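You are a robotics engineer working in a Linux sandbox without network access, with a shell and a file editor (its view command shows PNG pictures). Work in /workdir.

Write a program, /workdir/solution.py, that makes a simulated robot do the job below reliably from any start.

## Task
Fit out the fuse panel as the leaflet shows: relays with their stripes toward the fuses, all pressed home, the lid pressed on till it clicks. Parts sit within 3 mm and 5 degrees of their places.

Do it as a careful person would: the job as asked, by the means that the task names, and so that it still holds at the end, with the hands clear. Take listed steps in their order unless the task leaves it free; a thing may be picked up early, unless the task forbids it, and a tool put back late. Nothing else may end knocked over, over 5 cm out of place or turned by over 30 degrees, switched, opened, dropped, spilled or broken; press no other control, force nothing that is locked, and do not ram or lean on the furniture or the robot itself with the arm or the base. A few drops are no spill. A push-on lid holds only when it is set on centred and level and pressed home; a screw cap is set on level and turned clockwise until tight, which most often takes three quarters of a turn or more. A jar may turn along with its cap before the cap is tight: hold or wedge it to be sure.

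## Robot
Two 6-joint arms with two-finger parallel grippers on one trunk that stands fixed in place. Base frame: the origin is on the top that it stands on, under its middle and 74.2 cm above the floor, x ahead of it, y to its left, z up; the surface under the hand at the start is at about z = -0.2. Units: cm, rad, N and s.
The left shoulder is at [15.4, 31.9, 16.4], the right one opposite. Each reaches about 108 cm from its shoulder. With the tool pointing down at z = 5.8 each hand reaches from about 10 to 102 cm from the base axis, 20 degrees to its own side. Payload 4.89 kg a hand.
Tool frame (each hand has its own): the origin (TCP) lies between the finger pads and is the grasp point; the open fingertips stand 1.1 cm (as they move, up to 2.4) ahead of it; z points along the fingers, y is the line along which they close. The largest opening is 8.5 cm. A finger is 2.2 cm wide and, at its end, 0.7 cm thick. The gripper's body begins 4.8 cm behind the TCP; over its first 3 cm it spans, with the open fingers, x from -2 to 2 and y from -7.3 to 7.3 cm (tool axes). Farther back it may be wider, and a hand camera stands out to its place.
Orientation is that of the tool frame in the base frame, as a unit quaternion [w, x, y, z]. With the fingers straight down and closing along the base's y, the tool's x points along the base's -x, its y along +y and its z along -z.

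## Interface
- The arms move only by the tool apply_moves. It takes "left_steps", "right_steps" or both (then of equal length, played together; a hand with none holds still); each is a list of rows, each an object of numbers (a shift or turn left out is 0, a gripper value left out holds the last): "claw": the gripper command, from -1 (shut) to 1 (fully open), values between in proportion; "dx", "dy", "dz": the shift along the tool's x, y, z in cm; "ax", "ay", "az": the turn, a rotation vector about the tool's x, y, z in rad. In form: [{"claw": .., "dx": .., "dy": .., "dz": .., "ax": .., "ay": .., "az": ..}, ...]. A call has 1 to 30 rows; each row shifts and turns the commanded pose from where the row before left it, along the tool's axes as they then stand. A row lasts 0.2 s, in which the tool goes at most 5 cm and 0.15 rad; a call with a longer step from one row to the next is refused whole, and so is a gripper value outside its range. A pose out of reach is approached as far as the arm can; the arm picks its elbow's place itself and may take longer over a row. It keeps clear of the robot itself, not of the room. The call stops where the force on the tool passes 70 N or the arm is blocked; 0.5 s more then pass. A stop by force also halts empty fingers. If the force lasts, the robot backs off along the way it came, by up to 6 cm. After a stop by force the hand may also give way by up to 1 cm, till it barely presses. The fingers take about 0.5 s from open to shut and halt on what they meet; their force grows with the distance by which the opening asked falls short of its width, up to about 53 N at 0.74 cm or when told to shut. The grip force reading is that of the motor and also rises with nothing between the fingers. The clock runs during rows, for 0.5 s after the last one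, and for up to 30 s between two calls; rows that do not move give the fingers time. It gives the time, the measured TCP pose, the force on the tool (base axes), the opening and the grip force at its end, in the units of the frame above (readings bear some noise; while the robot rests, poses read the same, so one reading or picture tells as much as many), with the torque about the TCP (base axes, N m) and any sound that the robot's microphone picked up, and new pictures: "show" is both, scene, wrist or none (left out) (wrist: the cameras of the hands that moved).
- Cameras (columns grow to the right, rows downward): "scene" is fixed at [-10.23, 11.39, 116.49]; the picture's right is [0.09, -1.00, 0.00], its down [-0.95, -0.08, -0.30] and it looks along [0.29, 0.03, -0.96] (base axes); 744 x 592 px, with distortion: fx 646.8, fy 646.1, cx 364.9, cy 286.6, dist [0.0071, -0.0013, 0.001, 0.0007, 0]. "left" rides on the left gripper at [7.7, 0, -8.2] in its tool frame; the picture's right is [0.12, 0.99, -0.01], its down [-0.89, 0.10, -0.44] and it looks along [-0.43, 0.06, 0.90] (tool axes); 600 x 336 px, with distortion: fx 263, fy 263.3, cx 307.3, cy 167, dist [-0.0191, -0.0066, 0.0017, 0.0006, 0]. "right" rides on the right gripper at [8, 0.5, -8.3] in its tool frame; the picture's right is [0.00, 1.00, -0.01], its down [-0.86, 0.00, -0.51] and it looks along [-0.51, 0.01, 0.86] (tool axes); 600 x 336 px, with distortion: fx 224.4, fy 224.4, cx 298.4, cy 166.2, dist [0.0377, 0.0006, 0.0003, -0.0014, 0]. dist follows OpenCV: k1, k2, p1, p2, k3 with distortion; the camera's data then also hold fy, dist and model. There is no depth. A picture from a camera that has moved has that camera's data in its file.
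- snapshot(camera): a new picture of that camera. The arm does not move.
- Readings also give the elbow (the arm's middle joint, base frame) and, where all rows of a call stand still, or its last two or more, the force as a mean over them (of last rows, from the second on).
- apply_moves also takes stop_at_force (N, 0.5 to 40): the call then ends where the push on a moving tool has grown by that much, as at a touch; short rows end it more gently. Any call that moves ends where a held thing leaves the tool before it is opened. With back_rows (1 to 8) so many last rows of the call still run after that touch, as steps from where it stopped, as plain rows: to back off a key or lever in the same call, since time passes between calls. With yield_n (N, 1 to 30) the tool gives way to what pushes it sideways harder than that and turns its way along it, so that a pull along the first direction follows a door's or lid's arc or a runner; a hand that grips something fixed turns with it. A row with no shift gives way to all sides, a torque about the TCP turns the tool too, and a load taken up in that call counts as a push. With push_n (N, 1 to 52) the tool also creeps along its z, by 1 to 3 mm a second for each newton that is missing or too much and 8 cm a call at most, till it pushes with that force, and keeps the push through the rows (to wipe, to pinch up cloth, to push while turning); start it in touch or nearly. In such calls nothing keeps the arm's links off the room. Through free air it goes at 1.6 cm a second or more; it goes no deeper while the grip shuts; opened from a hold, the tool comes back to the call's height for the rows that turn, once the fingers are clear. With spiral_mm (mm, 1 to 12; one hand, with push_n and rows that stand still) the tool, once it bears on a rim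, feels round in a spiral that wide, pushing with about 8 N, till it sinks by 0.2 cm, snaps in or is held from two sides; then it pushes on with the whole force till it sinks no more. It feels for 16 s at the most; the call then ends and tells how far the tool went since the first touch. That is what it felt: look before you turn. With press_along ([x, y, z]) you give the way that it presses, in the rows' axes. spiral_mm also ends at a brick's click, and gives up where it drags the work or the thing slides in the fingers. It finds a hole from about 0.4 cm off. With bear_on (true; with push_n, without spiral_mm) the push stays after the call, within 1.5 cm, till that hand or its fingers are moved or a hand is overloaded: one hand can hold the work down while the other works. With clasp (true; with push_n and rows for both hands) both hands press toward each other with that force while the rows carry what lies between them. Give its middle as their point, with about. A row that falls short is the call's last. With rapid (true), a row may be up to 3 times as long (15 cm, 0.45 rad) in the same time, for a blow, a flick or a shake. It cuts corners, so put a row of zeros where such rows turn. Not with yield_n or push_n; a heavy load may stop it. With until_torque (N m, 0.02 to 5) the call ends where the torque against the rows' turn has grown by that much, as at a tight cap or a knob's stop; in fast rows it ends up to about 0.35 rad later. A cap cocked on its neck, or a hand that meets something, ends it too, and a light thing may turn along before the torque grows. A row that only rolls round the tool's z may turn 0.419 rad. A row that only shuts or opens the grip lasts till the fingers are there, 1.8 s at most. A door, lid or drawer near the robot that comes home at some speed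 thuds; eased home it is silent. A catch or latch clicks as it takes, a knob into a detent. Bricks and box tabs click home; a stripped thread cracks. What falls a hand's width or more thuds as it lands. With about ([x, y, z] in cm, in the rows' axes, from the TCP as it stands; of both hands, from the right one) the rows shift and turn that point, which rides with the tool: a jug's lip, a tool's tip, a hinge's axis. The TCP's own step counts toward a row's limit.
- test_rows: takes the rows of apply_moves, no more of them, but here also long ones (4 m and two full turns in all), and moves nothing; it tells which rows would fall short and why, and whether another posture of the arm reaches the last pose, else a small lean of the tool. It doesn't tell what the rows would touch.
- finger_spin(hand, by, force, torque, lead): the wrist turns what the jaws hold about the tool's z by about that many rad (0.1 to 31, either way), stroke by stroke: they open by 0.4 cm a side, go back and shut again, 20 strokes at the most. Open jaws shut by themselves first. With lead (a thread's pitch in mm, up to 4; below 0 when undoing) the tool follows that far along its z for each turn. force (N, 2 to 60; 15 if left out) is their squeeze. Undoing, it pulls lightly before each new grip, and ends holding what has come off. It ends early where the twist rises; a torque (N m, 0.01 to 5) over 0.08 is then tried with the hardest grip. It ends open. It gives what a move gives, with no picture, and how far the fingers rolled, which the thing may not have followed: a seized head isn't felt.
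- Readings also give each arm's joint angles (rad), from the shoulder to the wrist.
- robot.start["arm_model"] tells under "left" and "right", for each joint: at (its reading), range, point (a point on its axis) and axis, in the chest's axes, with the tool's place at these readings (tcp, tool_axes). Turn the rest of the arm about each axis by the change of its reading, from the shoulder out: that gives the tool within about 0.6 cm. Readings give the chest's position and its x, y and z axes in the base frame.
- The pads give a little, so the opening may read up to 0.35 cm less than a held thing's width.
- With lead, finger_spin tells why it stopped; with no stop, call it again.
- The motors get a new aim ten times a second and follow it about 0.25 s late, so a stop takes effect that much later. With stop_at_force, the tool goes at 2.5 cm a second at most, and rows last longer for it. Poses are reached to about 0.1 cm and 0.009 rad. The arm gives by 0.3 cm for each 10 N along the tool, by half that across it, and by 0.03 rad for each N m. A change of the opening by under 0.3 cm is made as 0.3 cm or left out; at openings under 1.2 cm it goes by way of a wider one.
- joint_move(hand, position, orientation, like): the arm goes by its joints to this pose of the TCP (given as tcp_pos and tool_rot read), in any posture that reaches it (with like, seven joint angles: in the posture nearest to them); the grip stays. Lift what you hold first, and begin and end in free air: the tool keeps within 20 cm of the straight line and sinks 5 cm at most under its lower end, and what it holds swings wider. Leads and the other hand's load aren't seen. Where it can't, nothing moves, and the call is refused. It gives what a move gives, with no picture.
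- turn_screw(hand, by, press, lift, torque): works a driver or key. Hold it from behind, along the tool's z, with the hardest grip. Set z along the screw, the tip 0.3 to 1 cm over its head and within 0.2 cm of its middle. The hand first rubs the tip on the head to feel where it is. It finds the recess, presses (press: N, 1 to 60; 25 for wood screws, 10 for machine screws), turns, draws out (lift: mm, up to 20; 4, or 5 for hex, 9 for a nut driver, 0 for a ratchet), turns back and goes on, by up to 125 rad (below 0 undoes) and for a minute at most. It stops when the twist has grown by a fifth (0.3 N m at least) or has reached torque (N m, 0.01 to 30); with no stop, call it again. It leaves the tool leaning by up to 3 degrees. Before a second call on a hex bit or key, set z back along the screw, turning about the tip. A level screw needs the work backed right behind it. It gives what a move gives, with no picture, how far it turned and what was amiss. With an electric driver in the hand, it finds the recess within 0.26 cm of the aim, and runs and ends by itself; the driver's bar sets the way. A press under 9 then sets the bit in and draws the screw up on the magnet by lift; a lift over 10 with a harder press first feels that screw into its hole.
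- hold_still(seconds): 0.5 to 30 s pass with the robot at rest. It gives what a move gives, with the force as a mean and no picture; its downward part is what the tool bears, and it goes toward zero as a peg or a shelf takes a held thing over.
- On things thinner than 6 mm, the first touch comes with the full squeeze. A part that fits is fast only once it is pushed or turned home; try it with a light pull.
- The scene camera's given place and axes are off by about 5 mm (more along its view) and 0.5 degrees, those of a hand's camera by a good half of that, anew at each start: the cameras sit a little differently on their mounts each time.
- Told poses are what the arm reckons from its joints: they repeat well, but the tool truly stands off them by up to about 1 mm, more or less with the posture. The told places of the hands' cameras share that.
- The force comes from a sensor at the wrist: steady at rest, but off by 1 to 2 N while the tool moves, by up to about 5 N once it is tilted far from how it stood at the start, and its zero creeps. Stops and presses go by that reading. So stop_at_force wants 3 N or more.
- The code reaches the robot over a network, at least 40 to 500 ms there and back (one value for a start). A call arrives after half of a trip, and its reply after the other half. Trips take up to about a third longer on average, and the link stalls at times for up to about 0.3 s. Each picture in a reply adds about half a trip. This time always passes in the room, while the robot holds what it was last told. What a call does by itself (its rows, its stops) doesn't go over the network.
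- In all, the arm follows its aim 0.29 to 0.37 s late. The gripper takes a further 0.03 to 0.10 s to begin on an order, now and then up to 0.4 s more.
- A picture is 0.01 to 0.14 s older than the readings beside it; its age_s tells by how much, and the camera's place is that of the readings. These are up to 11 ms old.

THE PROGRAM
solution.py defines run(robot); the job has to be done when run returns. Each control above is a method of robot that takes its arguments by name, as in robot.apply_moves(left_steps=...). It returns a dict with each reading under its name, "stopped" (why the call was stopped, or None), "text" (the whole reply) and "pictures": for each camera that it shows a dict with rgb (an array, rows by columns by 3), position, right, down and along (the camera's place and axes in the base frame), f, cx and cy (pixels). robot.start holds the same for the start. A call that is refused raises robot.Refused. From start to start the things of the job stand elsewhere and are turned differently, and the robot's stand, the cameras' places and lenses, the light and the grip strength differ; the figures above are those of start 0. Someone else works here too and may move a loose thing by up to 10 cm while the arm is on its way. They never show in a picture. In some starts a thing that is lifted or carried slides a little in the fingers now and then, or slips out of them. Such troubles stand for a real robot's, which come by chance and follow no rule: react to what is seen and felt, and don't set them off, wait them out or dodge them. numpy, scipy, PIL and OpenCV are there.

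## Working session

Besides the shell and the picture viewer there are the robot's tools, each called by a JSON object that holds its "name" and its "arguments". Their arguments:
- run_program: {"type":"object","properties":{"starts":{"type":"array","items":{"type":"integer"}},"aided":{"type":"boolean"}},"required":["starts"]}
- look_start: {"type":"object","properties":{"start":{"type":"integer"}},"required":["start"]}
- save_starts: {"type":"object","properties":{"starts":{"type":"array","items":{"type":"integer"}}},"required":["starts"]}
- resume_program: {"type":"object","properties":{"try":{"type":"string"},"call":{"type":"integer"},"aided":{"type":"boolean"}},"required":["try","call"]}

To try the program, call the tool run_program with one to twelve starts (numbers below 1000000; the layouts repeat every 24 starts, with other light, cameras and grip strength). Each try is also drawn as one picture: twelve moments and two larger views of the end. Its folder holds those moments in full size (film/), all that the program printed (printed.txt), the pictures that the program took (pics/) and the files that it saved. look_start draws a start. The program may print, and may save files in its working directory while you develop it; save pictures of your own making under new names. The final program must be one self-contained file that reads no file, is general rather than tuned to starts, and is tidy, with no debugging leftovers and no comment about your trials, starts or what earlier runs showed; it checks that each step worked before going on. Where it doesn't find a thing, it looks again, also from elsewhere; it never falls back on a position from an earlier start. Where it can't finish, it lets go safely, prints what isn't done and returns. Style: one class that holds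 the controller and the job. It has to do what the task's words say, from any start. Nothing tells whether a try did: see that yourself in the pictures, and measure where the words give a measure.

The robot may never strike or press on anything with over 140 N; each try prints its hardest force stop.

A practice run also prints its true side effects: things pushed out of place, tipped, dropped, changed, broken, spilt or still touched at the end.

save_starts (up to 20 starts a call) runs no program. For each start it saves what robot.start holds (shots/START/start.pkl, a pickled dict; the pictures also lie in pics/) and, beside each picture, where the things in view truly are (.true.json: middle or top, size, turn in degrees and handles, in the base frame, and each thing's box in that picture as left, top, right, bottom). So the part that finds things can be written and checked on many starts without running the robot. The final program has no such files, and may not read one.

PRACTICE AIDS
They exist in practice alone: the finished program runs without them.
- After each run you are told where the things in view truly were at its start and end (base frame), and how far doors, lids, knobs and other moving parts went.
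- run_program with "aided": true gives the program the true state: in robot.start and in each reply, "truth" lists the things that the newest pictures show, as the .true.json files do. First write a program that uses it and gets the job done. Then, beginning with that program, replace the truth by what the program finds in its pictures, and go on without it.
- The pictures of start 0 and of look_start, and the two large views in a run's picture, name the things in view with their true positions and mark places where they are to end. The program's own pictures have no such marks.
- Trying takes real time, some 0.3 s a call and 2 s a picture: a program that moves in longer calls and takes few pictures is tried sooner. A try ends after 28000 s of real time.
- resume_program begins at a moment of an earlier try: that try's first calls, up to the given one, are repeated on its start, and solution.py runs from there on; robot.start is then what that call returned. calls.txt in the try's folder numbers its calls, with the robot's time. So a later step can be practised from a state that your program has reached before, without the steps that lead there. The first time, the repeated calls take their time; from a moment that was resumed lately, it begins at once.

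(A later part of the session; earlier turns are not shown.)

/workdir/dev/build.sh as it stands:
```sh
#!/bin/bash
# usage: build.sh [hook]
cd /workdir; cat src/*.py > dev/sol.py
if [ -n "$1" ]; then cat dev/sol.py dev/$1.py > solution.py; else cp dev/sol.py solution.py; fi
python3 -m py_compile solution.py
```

```bash
cd /workdir && cat src/00_head.py src/55_survey.py src/30_camera.py
```

```text
"""Fit out the fuse panel as its leaflet shows.

One hand picks a part up as it lies, the other takes it over by its head and plugs it in.
Lengths are in cm, angles in rad, forces in N; poses are 4 x 4 matrices in the base frame.
"""
from contextlib import suppress
from itertools import product
from types import SimpleNamespace as Item

import cv2
import numpy as np
from numpy.linalg import inv, norm
from scipy.optimize import least_squares, linear_sum_assignment
from scipy.spatial.transform import Rotation

X, Y, Z = np.eye(3)
HANDS = ("left", "right")
OTHER = {"left": "right", "right": "left"}
INWARD = {"left": -1, "right": 1}
ROW_KEYS = ("dx", "dy", "dz", "ax", "ay", "az")
STILL = {"dx": 0.0}
WIDEST = 8.5
STANDOFF = 7.0
STIFFNESS = 33.0
CELL = 0.4

# Joint limits, narrowed so that the arm keeps away from its singular postures.
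JOINT_LOW = np.array([-1.7, -1.3, 0.35, -1.0, 0.35, -2.95])
JOINT_HIGH = np.array([2.6, 1.6, 2.75, 4.6, 2.7, 2.95])
JOINT_COST = np.array([2.0, 2.0, 1.5, 1.0, 1.0, 1.0])

# The kit at scale 1. A part's frame has its origin on the head, z along the pins, x along the
# row and y away from a relay's stripe. The panel's frame lies on its top, y toward the relays.
PITCH = 3.8
ROWS = (4.2, -0.4, -4.4)
PANEL_HEIGHT = 4.0
LEDGE_HEIGHT = 2.6
OUTLINE = {"relay": (3.12, 3.12), "fuse": (3.165, 1.165)}
BODY = {"relay": (2.8, 2.8, 2.53), "fuse": (2.92, 0.89, 2.16), "lid": (5.6, 1.6, 2.0),
        "fuse holder": (21.0, 10.0, 2.0), "relay holder": (22.6, 5.2, 2.0)}
BELOW_BODY = {"relay": (1.8, 2.0, 1.17), "fuse": (2.5, 0.2, 1.27), "lid": (20.85, 14.25, 4.8)}
PINS = {"relay": ((0, -0.85, Y), (-0.84, 0, Y), (0.84, 0, Y), (0, 0.85, X)), "fuse": ((-0.82, 0, X), (0.82, 0, X))}
PIN_WIDTH = {"relay": 0.63, "fuse": 0.82}
SEATS = [(row, column) for row in range(3) for column in range(5)]

# The strokes printed on a relay's head, as two ends and a thickness: stripe, switch symbol, "12 V".
RELAY_PRINT = ((-0.95, -0.97, 0.95, -0.97, 0.43), (-0.9, -0.4, -0.35, -0.4, 0.02), (0.9, -0.4, 0.3, -0.4, 0.02),
               (0.3, -0.4, -0.3, 0, 0.02), (0.7, 0.35, 0.7, 0.95, 0.14), (0.05, 0.37, 0.4, 0.37, 0.12),
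               (0.4, 0.4, 0.08, 0.8, 0.12), (0.1, 0.92, 0.38, 0.92, 0.1), (-0.62, 0.35, -0.4, 0.95, 0.1),
               (-0.62, 0.35, -0.86, 0.95, 0.1))

# The leaflet leans back. Its drawings, in sheet widths from the middle of its foot: middle, half
# size and tilt. The last two show the finished panel, aslant and from above.
LEAFLET_SLOPE = 1.04
LEAFLET_HEIGHT = 0.71
DRAWINGS = np.array([(-0.356, 0.481, 0.090, 0.055, -0.16), (-0.116, 0.440, 0.092, 0.058, -0.16),
                     (0.123, 0.447, 0.090, 0.056, -0.16), (0.362, 0.447, 0.090, 0.056, -0.16),
                     (-0.356, 0.130, 0.093, 0.066, -0.16), (-0.060, 0.157, 0.138, 0.090, -0.16),
                     (0.301, 0.141, 0.135, 0.093, 0.0)])

    # ------------------------------------------------------------------ keeping track of the bench

    def stray(self, spread):
        """A small level offset, so that a second look or try differs from the first."""
        return self.random.uniform(-spread, spread, 3) * (1, 1, 0)

    def find_landmarks(self):
        """Find the panel and the leaflet from high up."""
        view = self.look_at(26 * X + self.stray(3), Z, 48, down=X, loyalty=30)
        self.panel = self.find_panel(view)
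        if self.panel is None:
            raise RuntimeError("the panel is not in sight")
        view = self.look_at((55, 0, 10) + self.stray(3), (-0.8, 0, 1), 48, [view.hand], X, loyalty=30)
        self.leaflet = self.find_leaflet(view)
        if self.leaflet is None:
            raise RuntimeError("the leaflet is not in sight")
        self.headroom = 7.5
        return view

    def study_leaflet(self, hand):
        _, up, facing, _ = self.leaflet.pose[:3].T
        target = carry(self.leaflet.pose, [np.multiply((0.2, 0.14, 0), self.leaflet.size[0]) + self.stray(0.7)])[0]
        self.read_leaflet(self.look_at(target, facing, 21, [hand], unit(up * (1, 1, 0)), loyalty=20))

    def survey(self):
        """Look over the whole bench and note everything on it. The corners that the arms hide are left for when a part is missing."""
        right, back, _, middle = self.panel[:3].T
        views = []
        for hand in HANDS:
            side = INWARD[hand]
            stations = [(middle + side * u * right + v * back - 4 * Z, Z - 0.35 * np.sign(v) * back, back)
                        for u, v in ((10, 2), (13, 15), (40, 17), (42, -6), (13, -16))]
            for target, toward, down in stations + [((10, 26 * side, 0), (0.3, -0.3 * side, 1), X)]:
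                views.append(self.look_at(target + self.stray(2), toward + self.stray(0.1), 31, [hand], down, loyalty=10))
        self.large = {}
        for kind in ("lid", "fuse holder", "relay holder"):
            self.note_large(kind, views)
        corners = [self.shoulder(hand) + (x, y * INWARD[hand], 0) for x, y in ((-9, 9), (-9, -9), (9, -9)) for hand in HANDS]
        self.hunches = self.note_parts(views, middle, 99)[1][:6] + corners

    def look_round(self, point, direction, distance, count):
        """Pictures of a point from several sides."""
        sides = carry(spin(Z, np.arctan2(direction[1], direction[0]) + 2 * np.pi * np.arange(count) / count), [(0.45, 0, 1)])
        views = [self.look_at(point, sides[0, 0], distance)]
        return views + [self.look_at(point, side, distance, [views[0].hand]) for side in sides[1:, 0]]

    def note_large(self, kind, views):
        for view in views:
            self.appraise(view, self.fixtures(self.large.get(kind)))
        thing = self.find_large(kind, views)
        if thing:
            self.large[kind] = thing
        return thing

    def note_parts(self, views, centre, radius):
        """Bring the list of loose parts up to date; tells those that the views show, and the unclear spots."""
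        for view in views:
            self.appraise(view, self.fixtures())
        (found, unclear), kept = self.find_parts(views, centre, radius), []
        for old in self.parts:
            place = self.middle(old)
            same = [new for new in found if norm(self.middle(new) - place) < 1.8]
            for new in same:
                new.failures = old.failures
            watched = norm(place - centre) < radius - 1 and self.nearest_views(views, place, 1)
            gone = watched and (norm(place - centre) < 1 or self.chart(views, place) < 0.4)
            kept += [old] * (not same and not gone)
        self.parts = kept + found
        return found, unclear

    def part_for(self, seat, near):
        """The loose part for a seat, or None. The real colours lie a little off the printed ones, all the same way."""
        tint, glare = grid(np.linspace(-0.35, 0.35, 15), np.linspace(-0.3, 0.4, 8)).T
        seats = [seat] + [other for other in SEATS if other not in self.seated and other != seat]

        def misfit(part, place):
            return np.minimum(self.colour_gap(part.colour, self.plan[place], tint, glare), 3) ** 2 + 9 * (part.kind != self.seat_kind(place))

        costs = np.full((len(tint), len(seats), len(self.parts) + len(seats)), 6.0)
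        for (i, place), (j, part) in product(enumerate(seats), enumerate(self.parts)):
            doubt = 2 * ramp(-part.quality, -0.58, -0.42) * (1 + part.failures)
            costs[:, i, j] = misfit(part, place) + doubt + (i == 0) * (0.1 * (norm(self.middle(part) - near) > 4) + 0.06 * min(part.failures, 3))
        pairings = [linear_sum_assignment(cost) for cost in costs]
        totals = [cost[pairs].sum() for cost, pairs in zip(costs, pairings)] + tint ** 2 + glare ** 2
        totals += sum(misfit(part, place) for place, part in self.seated.items())
        choice = pairings[totals.argmin()][1][0]
        return self.parts[choice] if choice < len(self.parts) else None

    def locate(self, seat):
        """The part for a seat, just seen from close by."""
        place, surveyed = self.panel[:3, 3], False
        for _ in range(12):
            part = self.part_for(seat, place)
            if part:
                place = self.middle(part)
                seen, _ = self.note_parts(self.look_round(place, part.pose[:3, 2] + self.stray(0.2 + part.failures), 19, 2), place, 8)
                part = self.part_for(seat, place)
                if any(part is new for new in seen) and norm(self.middle(part) - place) < 4:
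                    return part
                self.lost_at = place
            elif self.lost_at is not None or self.hunches:
                place = self.hunches.pop(0) if self.lost_at is None else self.lost_at
                place, self.lost_at = np.append(place[:2], self.table + 1), None
                self.note_parts(self.look_round(place, self.stray(1), 30, 3), place, 22)
            elif not surveyed:
                self.survey()
                surveyed = True
        raise RuntimeError("the part is not to be found")

    def locate_lid(self):
        """The lid, just seen from close by."""
        for _ in range(4):
            if "lid" not in self.large and self.lost_at is None:
                self.survey()
                self.lost_at = self.panel[:3, 3]
            place = self.middle(self.large.pop("lid")) if "lid" in self.large else self.lost_at
            place, self.lost_at = np.append(place[:2], self.table + 5), None
            lid = self.find_lid(self.look_round(place, self.stray(1), 30, 4), place)
            if lid:
                self.large["lid"] = lid
                if norm((self.middle(lid) - place)[:2]) < 6:
                    return lid
        raise RuntimeError("the lid is not to be found")

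    # ------------------------------------------------------------------ cameras

    @staticmethod
    def told_pose(picture):
        return frame(picture["position"], picture["along"], picture["down"])

    def mount(self, hand):
        """The told place of a hand's camera in its tool frame."""
        mean = np.mean(self.mounts[hand], 0)
        return frame(mean[:3, 3], mean[:3, 2], mean[:3, 1])

    def look(self, hand):
        """A new picture of a hand's camera, with the distance at which the robot itself blocks each ray."""
        picture = self.robot.snapshot(camera=hand)["pictures"][hand]
        told = self.told_pose(picture)
        self.mounts[hand].append(inv(self.tool(hand)) @ told)
        if hand not in self.rays:
            height, width = picture["rgb"].shape[:2]
            matrix = np.array([[picture["f"], 0, picture["cx"]], [0, picture["fy"], picture["cy"]], [0, 0, 1]])
            flat = cv2.undistortPoints(grid(range(height), range(width))[:, None, ::-1].copy(), matrix, np.array(picture["dist"]))
            self.rays[hand] = unit(np.insert(flat.reshape(height, width, 2), 2, 1, -1)).astype(np.float32)
        view = Item(hand=hand, picture=picture, told=told, pose=told @ self.lens[hand], tool=told @ inv(self.mount(hand)),
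                    tone=self.tone(cv2.GaussianBlur(picture["rgb"].astype(np.float32), (0, 0), 0.7)))
        rays = self.rays[hand][1::3, 1::3]
        depth = np.full(rays.shape[:2], 999, np.float32)
        balls = np.vstack([self.mast()] + [self.body(side, self.joints(side), fine=True).all for side in HANDS])
        for *centre, radius in carry_balls(inv(view.pose), balls):
            if norm(centre) > radius + 2.5:
                along = rays @ np.float32(centre)
                miss = np.dot(centre, centre) - along ** 2
                hit = (along > 0) & (miss < (1.1 * radius + 0.1) ** 2)
                depth[hit] = np.minimum(depth[hit], along[hit] - np.sqrt(np.maximum(radius ** 2 - miss[hit], 0)))
        view.robot = cv2.resize(depth, view.tone.shape[1::-1], interpolation=cv2.INTER_NEAREST)
        return view

    @staticmethod
    def tone(rgb):
        """Colours as log brightness, log red over green and log blue over green."""
        red, green, blue = np.moveaxis(np.log(np.asarray(rgb, np.float32) + 15), -1, 0)
        return np.stack([(red + green + blue) / 3, red - green, blue - green], -1)

    @staticmethod
    def project(view, points):
        """Pixel columns and rows of points; those out of the lens's field come out far off the picture."""
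        local = (points - view.pose[:3, 3]) @ view.pose[:3, :3]
        depth = np.maximum(local[..., 2], 1e-3)
        x, y = local[..., 0] / depth, local[..., 1] / depth
        picture = view.picture
        k1, k2, p1, p2, k3 = picture["dist"]
        r = np.minimum(x * x + y * y, 4)
        gain = 1 + r * (k1 + r * (k2 + r * k3)) + 2 * np.clip(p1 * y + p2 * x, -0.1, 0.1)
        return np.stack([(x * gain + p2 * r) * picture["f"] + picture["cx"],
                         (y * gain + p1 * r) * picture["fy"] + picture["cy"]], -1)

    @staticmethod
    def sample(image, pixels):
        """An image's values at any array of pixel places; zero off the picture."""
        flat = np.clip(pixels, -9, 9999).reshape(-1, 2).astype(np.float32)
        places = np.pad(flat, ((0, -len(flat) % 1024), (0, 0))).reshape(-1, 1024, 2)
        values = cv2.remap(image, places, None, cv2.INTER_LINEAR).reshape((-1,) + image.shape[2:])
        return values[:len(flat)].reshape(pixels.shape[:-1] + image.shape[2:])

    def in_sight(self, view, points, depth=None):
        """Which points are in the picture and not hidden, by the robot or by what a depth image holds."""
        pixels = np.rint(self.project(view, points))
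        inside = np.all((pixels > 2) & (pixels < np.subtract(view.robot.shape[::-1], 3)), -1)
        return inside & (self.sample(view.robot if depth is None else depth, pixels) > norm(points - view.pose[:3, 3], axis=-1) - 0.2)

    @staticmethod
    def ray_depth(eye, rays, boxes):
        """How far rays from one point go until they meet a box."""
        depth = np.full(rays.shape[:-1], 999, np.float32)
        for pose, half in boxes:
            origin, slope = (eye - pose[:3, 3]) @ pose[:3, :3], 1 / (rays @ pose[:3, :3] + 1e-9)
            enter, leave = (-origin * slope - half * np.abs(slope)).max(-1), (-origin * slope + half * np.abs(slope)).min(-1)
            depth = np.where((enter < leave) & (leave > 0), np.minimum(depth, enter), depth)
        return depth.astype(np.float32)

    def look_at(self, target, side, distance, hands=HANDS, down=None, loyalty=6.0):
        """Take a picture of a point from about the given side and distance; down sets the picture's turn."""
        target = np.asarray(target, float)
        leeway = np.interp(range(130), (0, 70, 129), (0, 0.6, 1.5))
        sides = unit(unit(side) + self.random.normal(size=(130, 3)) * leeway[:, None] + np.outer(ramp(leeway, 0.6, 1), Z))
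        lengths = distance * (1 + self.random.uniform(0, 0.6, 130) * leeway)[sides[:, 2] > 0.35]
        sides = sides[sides[:, 2] > 0.35]
        eyes = target + sides * lengths[:, None]
        blocked = self.ray_depth(target, sides, [b for b in self.obstacles() if box_distance(target, [b]) > 0.9]) < lengths
        sight = np.insert(np.linspace(eyes, target, 12, axis=1)[:, 1:], 3, 1.5, -1)
        angles = np.arange(0, 2 * np.pi, np.pi / 8)
        downs = np.stack([np.cos(angles), np.sin(angles), 0 * angles], -1)
        options = []
        for hand in hands:
            gaze = frame(self.mount(hand)[:3, 3], (-0.27, 0, 1), -X)
            joints, reached = self.inverse(hand, frame(eyes[:, None], -sides[:, None], downs) @ inv(gaze))
            arm = self.body(hand, joints, WIDEST)
            links = np.concatenate([arm.root, arm.forearm], -2)
            shaded = np.minimum(ball_gap(links, sight[:, None]), ball_gap(sight, self.posts(hand))[:, None]) < 0
            cost = loyalty * (norm(sides - unit(side), axis=1) + lengths / distance)[:, None] + 20 * (blocked[:, None] | shaded)
            crowded = ball_gap(arm.all, self.arm_balls(OTHER[hand])) < 2.5
            cost += self.effort(self.joints(hand), joints) + crowded * (50 if self.held[OTHER[hand]] else 1.5)
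            if down is not None:
                cost += loyalty * norm(downs - down, axis=1)
            cost[~reached | (self.clearance(hand, joints, WIDEST) < 0.3)] = np.inf
            options += [(cost[i, j], hand, joints[i, j], sight[i]) for i, j in enumerate(cost.argmin(1)) if cost[i, j] < np.inf]
        for _, hand, joints, sight in sorted(options, key=lambda option: option[0])[:20:4]:
            if self.try_travel(hand, joints, WIDEST, () if self.held[OTHER[hand]] else sight):
                return self.look(hand)
        raise RuntimeError("no camera can be brought to look there")
```

```bash
cd /workdir && cat src/20_motion.py; sed -n 15,30p runs/028_start114/log.txt | cut -c1-260;  sed -n 92,102p runs/028_start114/log.txt | cut -c1-260
```

```text
    # ------------------------------------------------------------------ what is in the way

    def size(self, thing):
        return np.multiply(BODY[thing.kind], self.scale)

    def middle(self, thing):
        return carry(thing.pose, [self.size(thing) * Z / 2])[0]

    def boxes_of(self, thing):
        body = self.size(thing)
        boxes = [box(thing.pose, body * Z / 2, body)]
        if thing.kind in BELOW_BODY:
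            below = np.multiply(BELOW_BODY[thing.kind], self.scale)
            boxes.append(box(thing.pose, (body + below / 2) * Z, below))
        return boxes

    def panel_boxes(self):
        """The socket block, its base, the screwed ears and the connectors at the back."""
        shapes = [((0, 0, -2), (20, 13.4, 4)), ((0, -0.1, -2.7), (21, 14.6, 2.6)), ((0, 0, -3.7), (25.8, 2.4, 0.6))]
        shapes += [((u, 7.9, -2.75), (3.7, 1.6, 1.9)) for u in (-5.7, 0, 5.7)]
        return [box(self.panel, *np.multiply(shape, self.scale)) for shape in shapes]

    def bench(self):
        return box(self.panel, (0, 6, -PANEL_HEIGHT * self.scale - 1), (126, 80, 2))

    def inland(self, points):
        """How far points lie inside a safe margin along the bench's edges."""
        pose, half = self.bench()
        return -box_distance(points, [(pose, half - (5, 5, -99))])

    def leaflet_box(self, margin):
        width, height = self.leaflet.size
        return box(self.leaflet.pose, (0, height / 2, -10), np.add((width, height, 20), 2 * margin))

    def fixtures(self, skip=None):
        """Boxes round everything but the loose parts."""
        plates = [box(shift(self.shoulder(hand) * (1, 1, 0)), -Z, (20, 20, 2)) for hand in HANDS]
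        boxes = [plate for plate in plates if skip is None or box_distance(self.middle(skip) - 0.3 * Z, [plate]) > 0]
        for thing in (*self.large.values(), *self.seated.values()):
            boxes += self.boxes_of(thing) * (thing is not skip)
        if self.panel is not None:
            boxes += self.panel_boxes()
        if self.leaflet is not None:
            boxes.append(self.leaflet_box(0.3))
        return boxes

    def obstacles(self, skip=None):
        return self.fixtures(skip) + [piece for part in self.parts if part is not skip for piece in self.boxes_of(part)]

    def clearance(self, hand, joints, opening=None, hand_too=True):
        """Room to spare between an arm and everything but the other arm's moving links."""
        arm = self.body(hand, joints, opening)
        links = np.concatenate([arm.forearm, arm.knuckle, arm.wrist], -2)
        end = np.concatenate([arm.wrist, arm.hand], -2)
        boxes = self.obstacles()
        if self.panel is not None:
            boxes.append(box(self.panel, (0, 100, 0), (400, 118, 400)))  # the wall behind the bench

        def from_room(balls, floor):
            return (np.minimum(box_distance(balls[..., :3], boxes), balls[..., 2] - floor) - balls[..., 3]).min(-1)

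        gaps = [from_room(links, self.table + 3) - 2,
                ball_gap(arm.all, self.posts(hand)) - 1,
                ball_gap(np.concatenate([arm.knuckle, end], -2), arm.root) - 1.5,
                ball_gap(end, arm.forearm) - 0.5, ball_gap(arm.hand, arm.knuckle) - 0.5]
        if hand_too:
            gaps.append(from_room(arm.hand, self.table + self.headroom) - 1)
            if self.held[hand] is not None:
                load = carry_balls(arm.tool, self.load_balls(self.held[hand]))
                over_bench = self.inland(arm.tool[..., :3, 3]) + 2
                gaps += [from_room(load, self.table + 3) - 0.5, ball_gap(load, arm.root), ball_gap(load, self.mast()), over_bench]
        return np.min(gaps, 0)

    def load_balls(self, thing):
        if thing.kind == "lid":
            balls = grid(np.linspace(-8.5, 8.5, 6), np.linspace(-5.3, 5.3, 4), [4.4], [2.7])
        else:
            balls = np.array([(0, 0, 1.8, 2.1)])
        return carry_balls(thing.grip, balls * self.scale)

    def arm_balls(self, hand):
        arm = self.body(hand, self.joints(hand))
        if self.held[hand] is None:
            return arm.all
        return np.vstack([arm.all, carry_balls(arm.tool, self.load_balls(self.held[hand]))])

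    # ------------------------------------------------------------------ moving

    def play(self, hand, rows, **options):
        """Send rows to an arm; tells why it stopped, if it did."""
        for first in range(0, len(rows), 30):
            self.reply = self.robot.apply_moves(**{hand + "_steps": rows[first:first + 30]}, **options)
            self.clicks += any(sound in str(self.reply.get("heard")) for sound in ("snap", "click"))
            if self.reply["stopped"]:
                self.aim = {side: self.tool(side) for side in HANDS}
                break
        for side, thing in self.held.items():
            if thing and self.opening(side) < 0.15:
                self.held[side], self.lost_at = None, self.tool(side)[:3, 3]
                raise RuntimeError(f"the {thing.kind} slipped out of the fingers")
        return self.reply["stopped"]

    @staticmethod
    def rows_through(poses):
        return [dict(zip(ROW_KEYS, np.concatenate(step_between(a, b)).tolist())) for a, b in zip(poses, poses[1:])]

    def follow(self, hand, poses, opening=None, pressing=False, **options):
        """Move through poses that lie a row apart. Unless it is meant to press, the hand has to arrive."""
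        rows = self.rows_through([self.aim[hand], *poses]) + [STILL]
        if opening is not None:
            rows[0]["claw"] = 2 * opening / WIDEST - 1
        self.aim[hand] = poses[-1]
        stopped = self.play(hand, rows, **options)
        if not pressing:
            off, twist = map(norm, step_between(self.tool(hand), poses[-1]))
            if off > 0.2 or twist > 0.02:
                self.aim[hand] = self.tool(hand)
            if stopped or off > 2.5 or twist > 0.15:
                raise RuntimeError(f"the {hand} hand did not arrive: {stopped or 'it fell short'}")
        return stopped

    def line(self, hand, goal, stride=3.0, **options):
        offset, twist = step_between(self.aim[hand], goal)
        share = np.linspace(0, 1, int(max(norm(offset) / stride, norm(twist) / 0.12)) + 2)[1:, None]
        return self.follow(hand, list(self.aim[hand] @ shift(share * offset) @ turn(share * twist)), **options)

    def settle(self, hand, goal):
        """Make up for what the hand stands off its goal."""
        for _ in range(2):
            offset, twist = step_between(self.tool(hand), goal)
            if norm(offset) < 0.06 and norm(twist) < 0.009:
                break
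            self.aim[hand] = self.tool(hand)
            self.line(hand, goal)

    def jaws(self, hand, opening):
        self.play(hand, [{"claw": 2 * opening / WIDEST - 1}])
        return self.opening(hand)

    def route(self, hand, goal, opening):
        """Joint angles of the corners of a clear way to the goal, or None."""
        start = self.inverse(hand, self.aim[hand])[0]
        other = self.arm_balls(OTHER[hand])
        sweep = np.array([60, 60, 50, 28, 25, 11])

        def spare(joints):
            return np.minimum(self.clearance(hand, joints, opening), ball_gap(self.body(hand, joints, opening).all, other) - 2)

        if ball_gap(self.body(hand, goal, opening).all, other) < 0.8:
            return None
        ends = np.array([start, goal])
        owed = np.minimum(spare(ends), 0) - 0.2

        def free(a, b):
            way = np.linspace(a, b, int(np.abs(b - a) @ sweep / 2) + 2)
            allowed = np.minimum((owed + 0.05 * np.abs(way[:, None] - ends) @ sweep).min(1), 0)
            return all(np.all(spare(way[::stride]) >= allowed[::stride]) for stride in (6, 1))

        if free(start, goal):
            return [start, goal]
        vias = start + self.random.uniform(0, 1, (1200, 1)) * (goal - start)
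        vias += self.random.normal(size=vias.shape) * np.geomspace(0.05, 1, len(vias))[:, None] / JOINT_COST
        vias = vias[np.all((vias > JOINT_LOW) & (vias < JOINT_HIGH), 1)]
        vias = vias[self.inverse(hand, self.forward(hand, vias)[0])[1] & (spare(vias) > 0.3)]
        vias = vias[np.argsort(self.effort(start, vias) + self.effort(goal, vias))]
        firsts, lasts = [], []
        for via in np.vstack([vias[:40], vias[40::5]]):
            leaves, arrives = free(start, via), free(via, goal)
            if leaves and arrives:
                return [start, via, goal]
            pairs = [(via, last) for last in lasts[-3:] if leaves] + [(first, via) for first in firsts[-3:] if arrives]
            for pair in pairs:
                if free(*pair):
                    return [start, *pair, goal]
            firsts += [via] * leaves
            lasts += [via] * arrives
        return None

    @staticmethod
    def effort(a, b):
        return norm((b - a) * JOINT_COST, axis=-1)

    def drive(self, hand, corners, opening=None):
        """Play a way in joint space as rows."""
        way = np.vstack([np.linspace(a, b, int(np.abs(b - a).sum() / 0.015) + 2) for a, b in zip(corners, corners[1:])])
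        poses = self.forward(hand, way)[0]
        stride = 4.0 if self.held[hand] is None else 2.8
        kept, last = [], 0
        for i in range(1, len(way)):
            offset, twist = step_between(poses[last], poses[i])
            if norm(offset) > stride - 0.5 or norm(twist) > 0.13 or np.abs(way[i] - way[last]).max() > 0.17 or i == len(way) - 1:
                kept.append(poses[i])
                last = i
        self.follow(hand, kept, opening)

    def make_room(self, hand, space, gap):
        """Swing an arm to the nearest resting posture that leaves the given balls clear; tells whether it could."""
        now = self.joints(hand)
        rests = np.array([(pan, lift, elbow, lift + elbow, np.pi / 2, now[5]) for pan in np.arange(-1.6, 2.5, 0.1)
                          for lift, elbow in ((-0.3, 2.1), (-0.5, 2.0), (-0.35, 1.45))])
        gaps = ball_gap(self.body(hand, rests).all, self.arm_balls(OTHER[hand]))
        rests = rests[(self.clearance(hand, rests) > 0) & (gaps > min(3, gaps.max() - 0.3))]
        cost = self.effort(now, rests) + 2 * np.maximum(gap - ball_gap(self.body(hand, rests).all, space), 0)
        for rest in rests[np.argsort(cost)[:4]]:
            corners = self.route(hand, rest, self.opening(hand))
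            if corners:
                self.drive(hand, corners)
                return True
        return False

    def try_travel(self, hand, goal, opening, space):
        """Take an arm to these joint angles; the other arm gives way, also out of the further space named."""
        other = OTHER[hand]
        widest = max(opening or 0, self.opening(hand))
        needed = np.vstack([self.body(hand, goal, widest).all, *space])
        busy = other in self.way_out
        corners = self.route(hand, goal, widest) if busy or ball_gap(needed, self.arm_balls(other)) > 2.5 else None
        for gap in (5, 15):
            if corners is None and not busy:
                swept = self.body(hand, np.linspace(self.joints(hand), goal, 6), widest).all.reshape(-1, 4)
                if self.make_room(other, np.vstack([needed, swept - (0, 0, 0, 2)]), gap):
                    corners = self.route(hand, goal, widest)
        if corners is not None:
            self.drive(hand, corners, opening)
        return corners is not None

    def travel(self, hand, pose, opening=None, onward=None):
        """Take a hand to a pose through free air, and clear the space for the pose that it is to go on to."""
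        offset, twist = map(norm, step_between(self.aim[hand], pose))
        if offset < 1 and twist < 0.1 and (opening is None or abs(opening - self.opening(hand)) < 0.3):
            return self.settle(hand, pose)
        space = () if onward is None else self.body(hand, self.inverse(hand, onward)[0], opening).all
        for _ in range(2):
            if self.try_travel(hand, self.inverse(hand, pose)[0], opening, space):
                return self.settle(hand, pose)
            self.make_room(hand, self.arm_balls(OTHER[hand]), 15)
        raise RuntimeError(f"the {hand} arm finds no clear way")

    def creep(self, hand, goal):
        """Go straight in among things until something is touched; tells how much of the way is left."""
        self.way_out.setdefault(hand, self.aim[hand])
        touched = self.line(hand, goal, 0.5, pressing=True, stop_at_force=6)
        left = norm((goal - self.tool(hand))[:3, 3])
        return left if touched or left > 0.4 else 0.0

    def push(self, hand, force, lowest):
        """Push straight down in small steps until a click, a force or a height is reached, then ease off."""
        start, clicks = self.tool(hand), self.clicks
        for _ in range(12):
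            load, strayed = np.array(self.reply[hand + "_force"]), (self.tool(hand) - start)[:3, 3]
            if self.clicks > clicks or load[2] > force - 3 or self.tool(hand)[2, 3] < lowest:
                break
            step = np.append((load / 100 - strayed)[:2], -min(0.45, (force - load[2]) / STIFFNESS))
            if self.line(hand, shift(step) @ self.aim[hand], 0.25, pressing=True):
                break
        self.line(hand, self.tool(hand), 1, pressing=True)

    def is_held_in(self, hand):
        """Whether what a hand grips resists a light nudge to either side."""
        rest, loads = self.aim[hand], []
        for nudge in (0.25, -0.25, 0):
            self.line(hand, rest @ shift(nudge * Y), pressing=True)
            loads.append(self.reply[hand + "_force"] @ rest[:3, 1])
        return loads[1] - loads[0] > 6

    def back_out(self, hand):
        if hand in self.way_out:
            self.line(hand, self.way_out.pop(hand), 1.5)
 159  223  plug_in left (0, 0) call 79 pic 31
 166  230   measure_grip left pics[31] [ 0. -0.  0.] [-0. -0.  0.]
 170  245    *call 84 left {'push_n': 12, 'spiral_mm': 4} it sank and bears again, or is held from two sides; the comm None [35.26, 11.87, 7.88] F [-1.2, 0.5, -0.2] w 2.6 [[-0.32, 0.06, -0.39]]
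 182  248    *call 86 left {}  None [35.28, 11.83, 7.82] F [-5.9, 3.6, 22.5] w 2.6 []
 184  249    *call 87 left {}  None [35.23, 11.86, 7.77] F [-4.7, 3.6, 29.2] w 2.6 []
 185  250    *call 88 left {}  None [35.22, 11.88, 7.74] F [-3.7, 1.1, 31.9] w 2.6 []
 186  252    *call 89 left {}  None [35.22, 11.86, 7.71] F [-4.0, 0.9, 34.4] w 2.6 []
 193  257    is_held_in left -> True
 193  257   feel_in left [35.54 11.91  5.92] 1.09 -> True
 197  262    *call 97 left {'stop_at_force': 6} the force on the tool changed by as much as was asked; the c None [35.61, 11.92, 8.91] F [-0.9, 0.0, 0.2] w 0.0 []
 201  265    *call 99 left {}  None [35.68, 11.89, 8.89] F [-1.0, 1.2, 22.1] w 0.0 []
 202  267    *call 100 left {}  None [35.71, 11.88, 8.8] F [-0.4, 1.4, 31.4] w 0.0 []
 204  269    *call 101 left {} the force on the tool passed its limit at 133 N (the reading snap [35.61, 11.88, 8.38] F [-0.3, 1.4, 2.1] w 0.0 []
 208  272   press_on left [35.54 11.91  5.92] 1.09 -> True
 208  272 fit_seat (0, 1) call 103 pic 32
 219  284  note_parts pics[32, 33] [ 41.41 -20.91   1.15] 8 -> [relay[ 41.4 -20.9   1.2] q0.75 h-105, relay[ 38.4 -14.6   4.7] q0.43 L-0.01]
 473  565    *call 234 left {}  None [33.55, 1.5, 7.6] F [-3.3, 6.0, 31.9] w 2.6 []
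 474  566    *call 235 left {}  None [33.54, 1.51, 7.57] F [-2.4, 4.2, 34.1] w 2.6 []
 481  570    is_held_in left -> True
 481  570   feel_in left [33.59  1.48  5.92] 1.09 -> True
 485  573    *call 243 left {'stop_at_force': 6} the force on the tool changed by as much as was asked; the c None [33.67, 1.49, 8.9] F [0.2, -0.5, 0.8] w 0.0 []
 489  576    *call 245 left {}  None [33.72, 1.48, 8.89] F [-0.3, 2.2, 21.8] w 0.0 []
 490  577    *call 246 left {}  None [33.76, 1.47, 8.86] F [-1.2, 2.3, 31.4] w 0.0 []
 492  578    *call 247 left {}  None [33.74, 1.46, 8.77] F [-0.6, 3.9, 40.2] w 0.0 []
 493  579    *call 248 left {} the force on the tool passed its limit at 134 N (the reading snap [33.74, 1.45, 8.39] F [-0.6, 0.3, 2.2] w 0.0 []
 497  581   press_on left [33.59  1.48  5.92] 1.09 -> True
 497  581 fit_seat (0, 4) call 250 pic 56
```

```bash
cd /workdir && cat dev/log.py dev/resume.py dev/r2.py dev/show.py dev/ed.py; sed -n 92,104p runs/028_start114/calls.txt | cut -c1-400
```

```text
def run(robot):
    import pickle, time, copy, traceback, builtins
    J = FusePanelFitter(robot); rec = []; t0 = time.time(); stack = []; log = open('log.txt', 'w'); out = open('rec2.pkl', 'wb')
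    np.set_printoptions(precision=2, suppress=True, linewidth=200)
    KEYS = 'panel scale table lens panel_for leaflet white wood held large parts seated plan aim headroom hunches dead_ends'.split()
    pickle.dump(dict(robot.start), out)
    def say(*a): log.write('%4d %4d ' % (J.reply['time'], time.time() - t0) + ' ' * len(stack) + ' '.join(map(str, a)) + '\n'); log.flush()
    def state(): return dict({k: vars(J)[k] for k in KEYS}, mounts={h: [J.mount(h)] for h in HANDS}, reply={k: v for k, v in J.reply.items() if k not in ('pictures', 'truth', 'text')})
    class R:
        start = robot.start; Refused = robot.Refused; n = 0; calls = 0
        @staticmethod
        def snapshot(camera):
            o = robot.snapshot(camera=camera); p = o['pictures'][camera]; R.calls += 1
            pickle.dump(dict(n=R.n, call=R.calls, tag=tuple(stack), hand=camera, picture=dict(p, rgb=cv2.imencode('.png', p['rgb'])[1]), truth=o.get('truth'), state=state()), out); out.flush()
            p['n'] = R.n; R.n += 1
            return o
        @staticmethod
        def apply_moves(**k):
            o = robot.apply_moves(**k); R.calls += 1; h = 'left' if 'left_steps' in k else 'right'
            F = max(norm(o[s + '_force']) for s in HANDS)
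            if o['stopped'] or o.get('heard') or 'push_n' in k or F > 12:
                say('*call', R.calls, h, {a: b for a, b in k.items() if 'steps' not in a and a != 'press_along'}, (o["stopped"] or "").split("): ")[-1][:60], o.get("heard"), o[h + '_tcp_pos'], 'F', o[h + '_force'], 'w', o[h + '_gripper_width'], [v for a, v in o.items() if 'went' in a])
            return o
    J.robot = R
    globals()["print"] = lambda *a: say(*a) if a[0] == "nudge" else builtins.print(*a)
    def short(a):
        if isinstance(a, list) and a and hasattr(a[0], 'picture'): return 'pics%s' % [v.picture['n'] for v in a]
        if isinstance(a, list): return '[%s]' % ', '.join(map(short, a[:3])) + ('+%d' % (len(a) - 3) if len(a) > 3 else '')
        if isinstance(a, tuple) and isinstance(a[0], list): return short(a[0]) + ' ?%d' % len(a[1]) * bool(a[1])
        if hasattr(a, 'kind'):
            c = getattr(a, 'colour', None)
            return '%s%s q%.2f %s' % (a.kind, J.middle(a).round(1), a.quality, '' if c is None else 'h%d' % np.degrees(c.hue) if c.saturation > .25 else 'L%.2f' % c.light)
        if hasattr(a, 'goal'): return '%s c%.1f o%.1f' % (a.hand, a.cost, a.opening)
        if hasattr(a, 'hold'): return 'c%.1f %s' % (a.cost, a.pose[:3, 3].round(0))
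        if isinstance(a, np.ndarray): return str(a[..., :3, 3].reshape(-1, 3)[0] if a.ndim > 1 else a)
        return '.' if isinstance(a, Item) else '%.2f' % a if isinstance(a, float) else str(a)
    def wrap(name):
        f = getattr(J, name)
        def g(*a, **k):
            head = name + ' ' + ' '.join(map(short, a)); before = {h: t.grip.copy() for h, t in J.held.items() if t}
            if name in OUTER: say(head, 'call', R.calls, 'pic', R.n)
            stack.append(name)
            try: r = f(*a, **k)
            except Exception as e:
                if not getattr(e, 'told', 0): say('!!', name, e, 'call', R.calls, 'pic', R.n); e.told = 1; pickle.dump(dict(fail=str(e), call=R.calls, tag=tuple(stack), state=state()), out)
                raise
            finally: stack.pop()
            if name == 'measure_grip': d, w = step_between(before[a[0]], r); say(head, d, w)
            elif name not in OUTER: say(head, '->', short(r))
            return r
        g.__name__ = name; setattr(J, name, g)
    OUTER = 'get_bearings survey fit_seat fit_lid pick_up set_down shove_clear hand_over plug_in stand_clear check_seats'.split()
    for name in OUTER + 'note_parts find_lid plan_grasp plan_meeting measure_grip feel_in press_on calibrate is_held_in hold_down'.split():
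        if hasattr(J, name): wrap(name)
    try: J.work()
    except Exception: say(traceback.format_exc()); print(traceback.format_exc()[-600:])
    say('END'); print('sim %d real %d pics %d' % (J.reply['time'], time.time() - t0, R.n))
"""resume.py RUN PIC BODYFILE : builds solution.py = sol + log hook that restores the state of that picture and runs BODYFILE"""
import sys,base64,zlib,subprocess,textwrap; sys.path.insert(0,'/workdir/dev')
subprocess.run(['/workdir/dev/build.sh'])
from r2 import *
J=open2(sys.argv[1]); st=dict(J.pics[int(sys.argv[2])]['state']); st.pop('reply'); st.pop('aim')
s0=J.robot.start; base={'arm_model':s0['arm_model'],'chest position':s0['chest position']}
blob=base64.b64encode(zlib.compress(pickle.dumps((st,base)))).decode()
h=open('/workdir/dev/log.py').read()
h=h.replace("    J = FusePanelFitter(robot);","""    import base64, zlib
    st, base = pickle.loads(zlib.decompress(base64.b64decode('%s')))
    fake = dict(position=[0, 0, 0], along=[0, 0, 1], down=[0, 1, 0])
    robot.start.update(base, pictures={k: fake for k in HANDS})
    J = FusePanelFitter(robot); vars(J).update(st);"""%blob)
h=h.replace("    try: J.work()\n","    try:\n"+textwrap.indent(open(sys.argv[3]).read(),'        '))
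open('/workdir/dev/_res.py','w').write(h); subprocess.run(['/workdir/dev/build.sh','_res'])
import sys; sys.path.insert(0,'/workdir/dev')
from t_find import *
def stream(d):
    with open(d+'/rec2.pkl','rb') as f:
        try:
            while 1: yield pickle.load(f)
        except (EOFError,pickle.UnpicklingError): return
def open2(d):
    if not os.path.isdir(d): d=os.path.dirname(sorted(glob.glob('/workdir/runs/*_start'+d+'/rec2.pkl'))[-1])
    S=list(stream(d))
    class R: start=S[0]; Refused=ValueError
    J=FusePanelFitter(R); J.pics=[r for r in S[1:] if 'n' in r]; J.fails=[r for r in S[1:] if 'fail' in r]; J.name=d.split('/')[-1]; return J
def at(J,r):
    import copy
    vars(J).update(copy.deepcopy(r['state']))
def pic(J,n):
    r=J.pics[n]; at(J,r); p=dict(r['picture'],rgb=cv2.imdecode(r['picture']['rgb'],1))
    J.robot.snapshot=lambda camera:{'pictures':{camera:p}}
    v=J.look(r['hand']); v.tag=r['tag']; v.truth=r['truth']; v.n=n; return v
def true_pose(J,t,near):
    """true pose of a part, with the symmetric variant nearest to a guess (axis & centre only are sure)"""
    return t
def held_err(J,hand,T):
    p=J.held[hand]; P=J.tool(hand)@p.grip; L=(BODY[p.kind][2]+BELOW_BODY[p.kind][2])*J.scale; c=carry(P,[(0,0,L/2)])[0]
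    T=[t for t in T or [] if t['name'].split()[-1]==p.kind and norm(c-t['centre'])<3]
    if not T: return None
    t=T[0]; return (t['centre']-c)@J.tool(hand)[:3,:3], t['tilt']-np.degrees(np.arccos(np.clip(-P[2,2],-1,1)))
def groups(J):
    """in-hand picture groups"""
    out=[];i=0
    while i<len(J.pics):
        r=J.pics[i]; H=[h for h,t in r['state']['held'].items() if t and t.kind!='lid']; g=[i]
        if H:
            if i+1<len(J.pics) and J.pics[i+1]['tag']==r['tag'] and J.pics[i+1]['hand']!=r['hand'] and (r['hand']=='left' or 'plug_in' in r['tag']): g.append(i+1)
            out.append((H[0],g))
        i=g[-1]+1
    return out
if __name__=='__main__':
    J=open2(sys.argv[1]); ims=[];line=''
    for h,g in groups(J):
        V=[pic(J,n) for n in g]; e=held_err(J,h,sum([v.truth or [] for v in V],[])); p=J.held[h]; p.pose=J.tool(h)@p.grip
        line+='%3d %s %s | '%(g[0],p.kind[0],'-' if e is None else '%5.2f %5.2f %5.2f %3d'%(*e[0],e[1]))
        if 'plug_in' in V[0].tag: print(line); line=''
        ims+=[draw(J,v,p,75,1.5) for v in V]
    mont(ims[:80],10)
import sys; sys.path.insert(0,'/workdir/dev')
from r2 import *
d=sys.argv[1]
if not os.path.isdir(d): d=os.path.dirname(sorted(glob.glob('/workdir/runs/*_start'+d+'/rec2.pkl'))[-1])
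N=[int(a) for a in sys.argv[2:]]; ims={}
for r in stream(d):
    if r.get('n') in N:
        im=cv2.imdecode(r['picture']['rgb'],1)[...,::-1].copy(); cv2.putText(im,'%d %s'%(r['n'],r['hand']),(5,20),0,.6,(0,255,0),2); ims[r['n']]=im
        if len(ims)==len(N): break
L=[ims[n] for n in N if n in ims]; c=min(len(L),3 if len(L)>4 else 2); L+=[0*L[0]]*(-len(L)%c)
cv2.imwrite('/workdir/tmp/a.png',np.vstack([np.hstack(L[i:i+c]) for i in range(0,len(L),c)]))
def sub(f,a,b,n=1):
    f='/workdir/'+f; s=open(f).read(); assert s.count(a)>=1,(f,a); assert n==0 or s.count(a)==n,(f,a,s.count(a)); open(f,'w').write(s.replace(a,b))
92 191.8 s apply_moves
93 193.1 s apply_moves
94 194.3 s apply_moves
95 196.3 s apply_moves
96 197.8 s apply_moves
97 199.9 s apply_moves
98 201.4 s apply_moves
99 202.8 s apply_moves
100 204.2 s apply_moves
101 205.6 s apply_moves
102 206.8 s apply_moves
103 208.3 s apply_moves
104 213.8 s apply_moves
```

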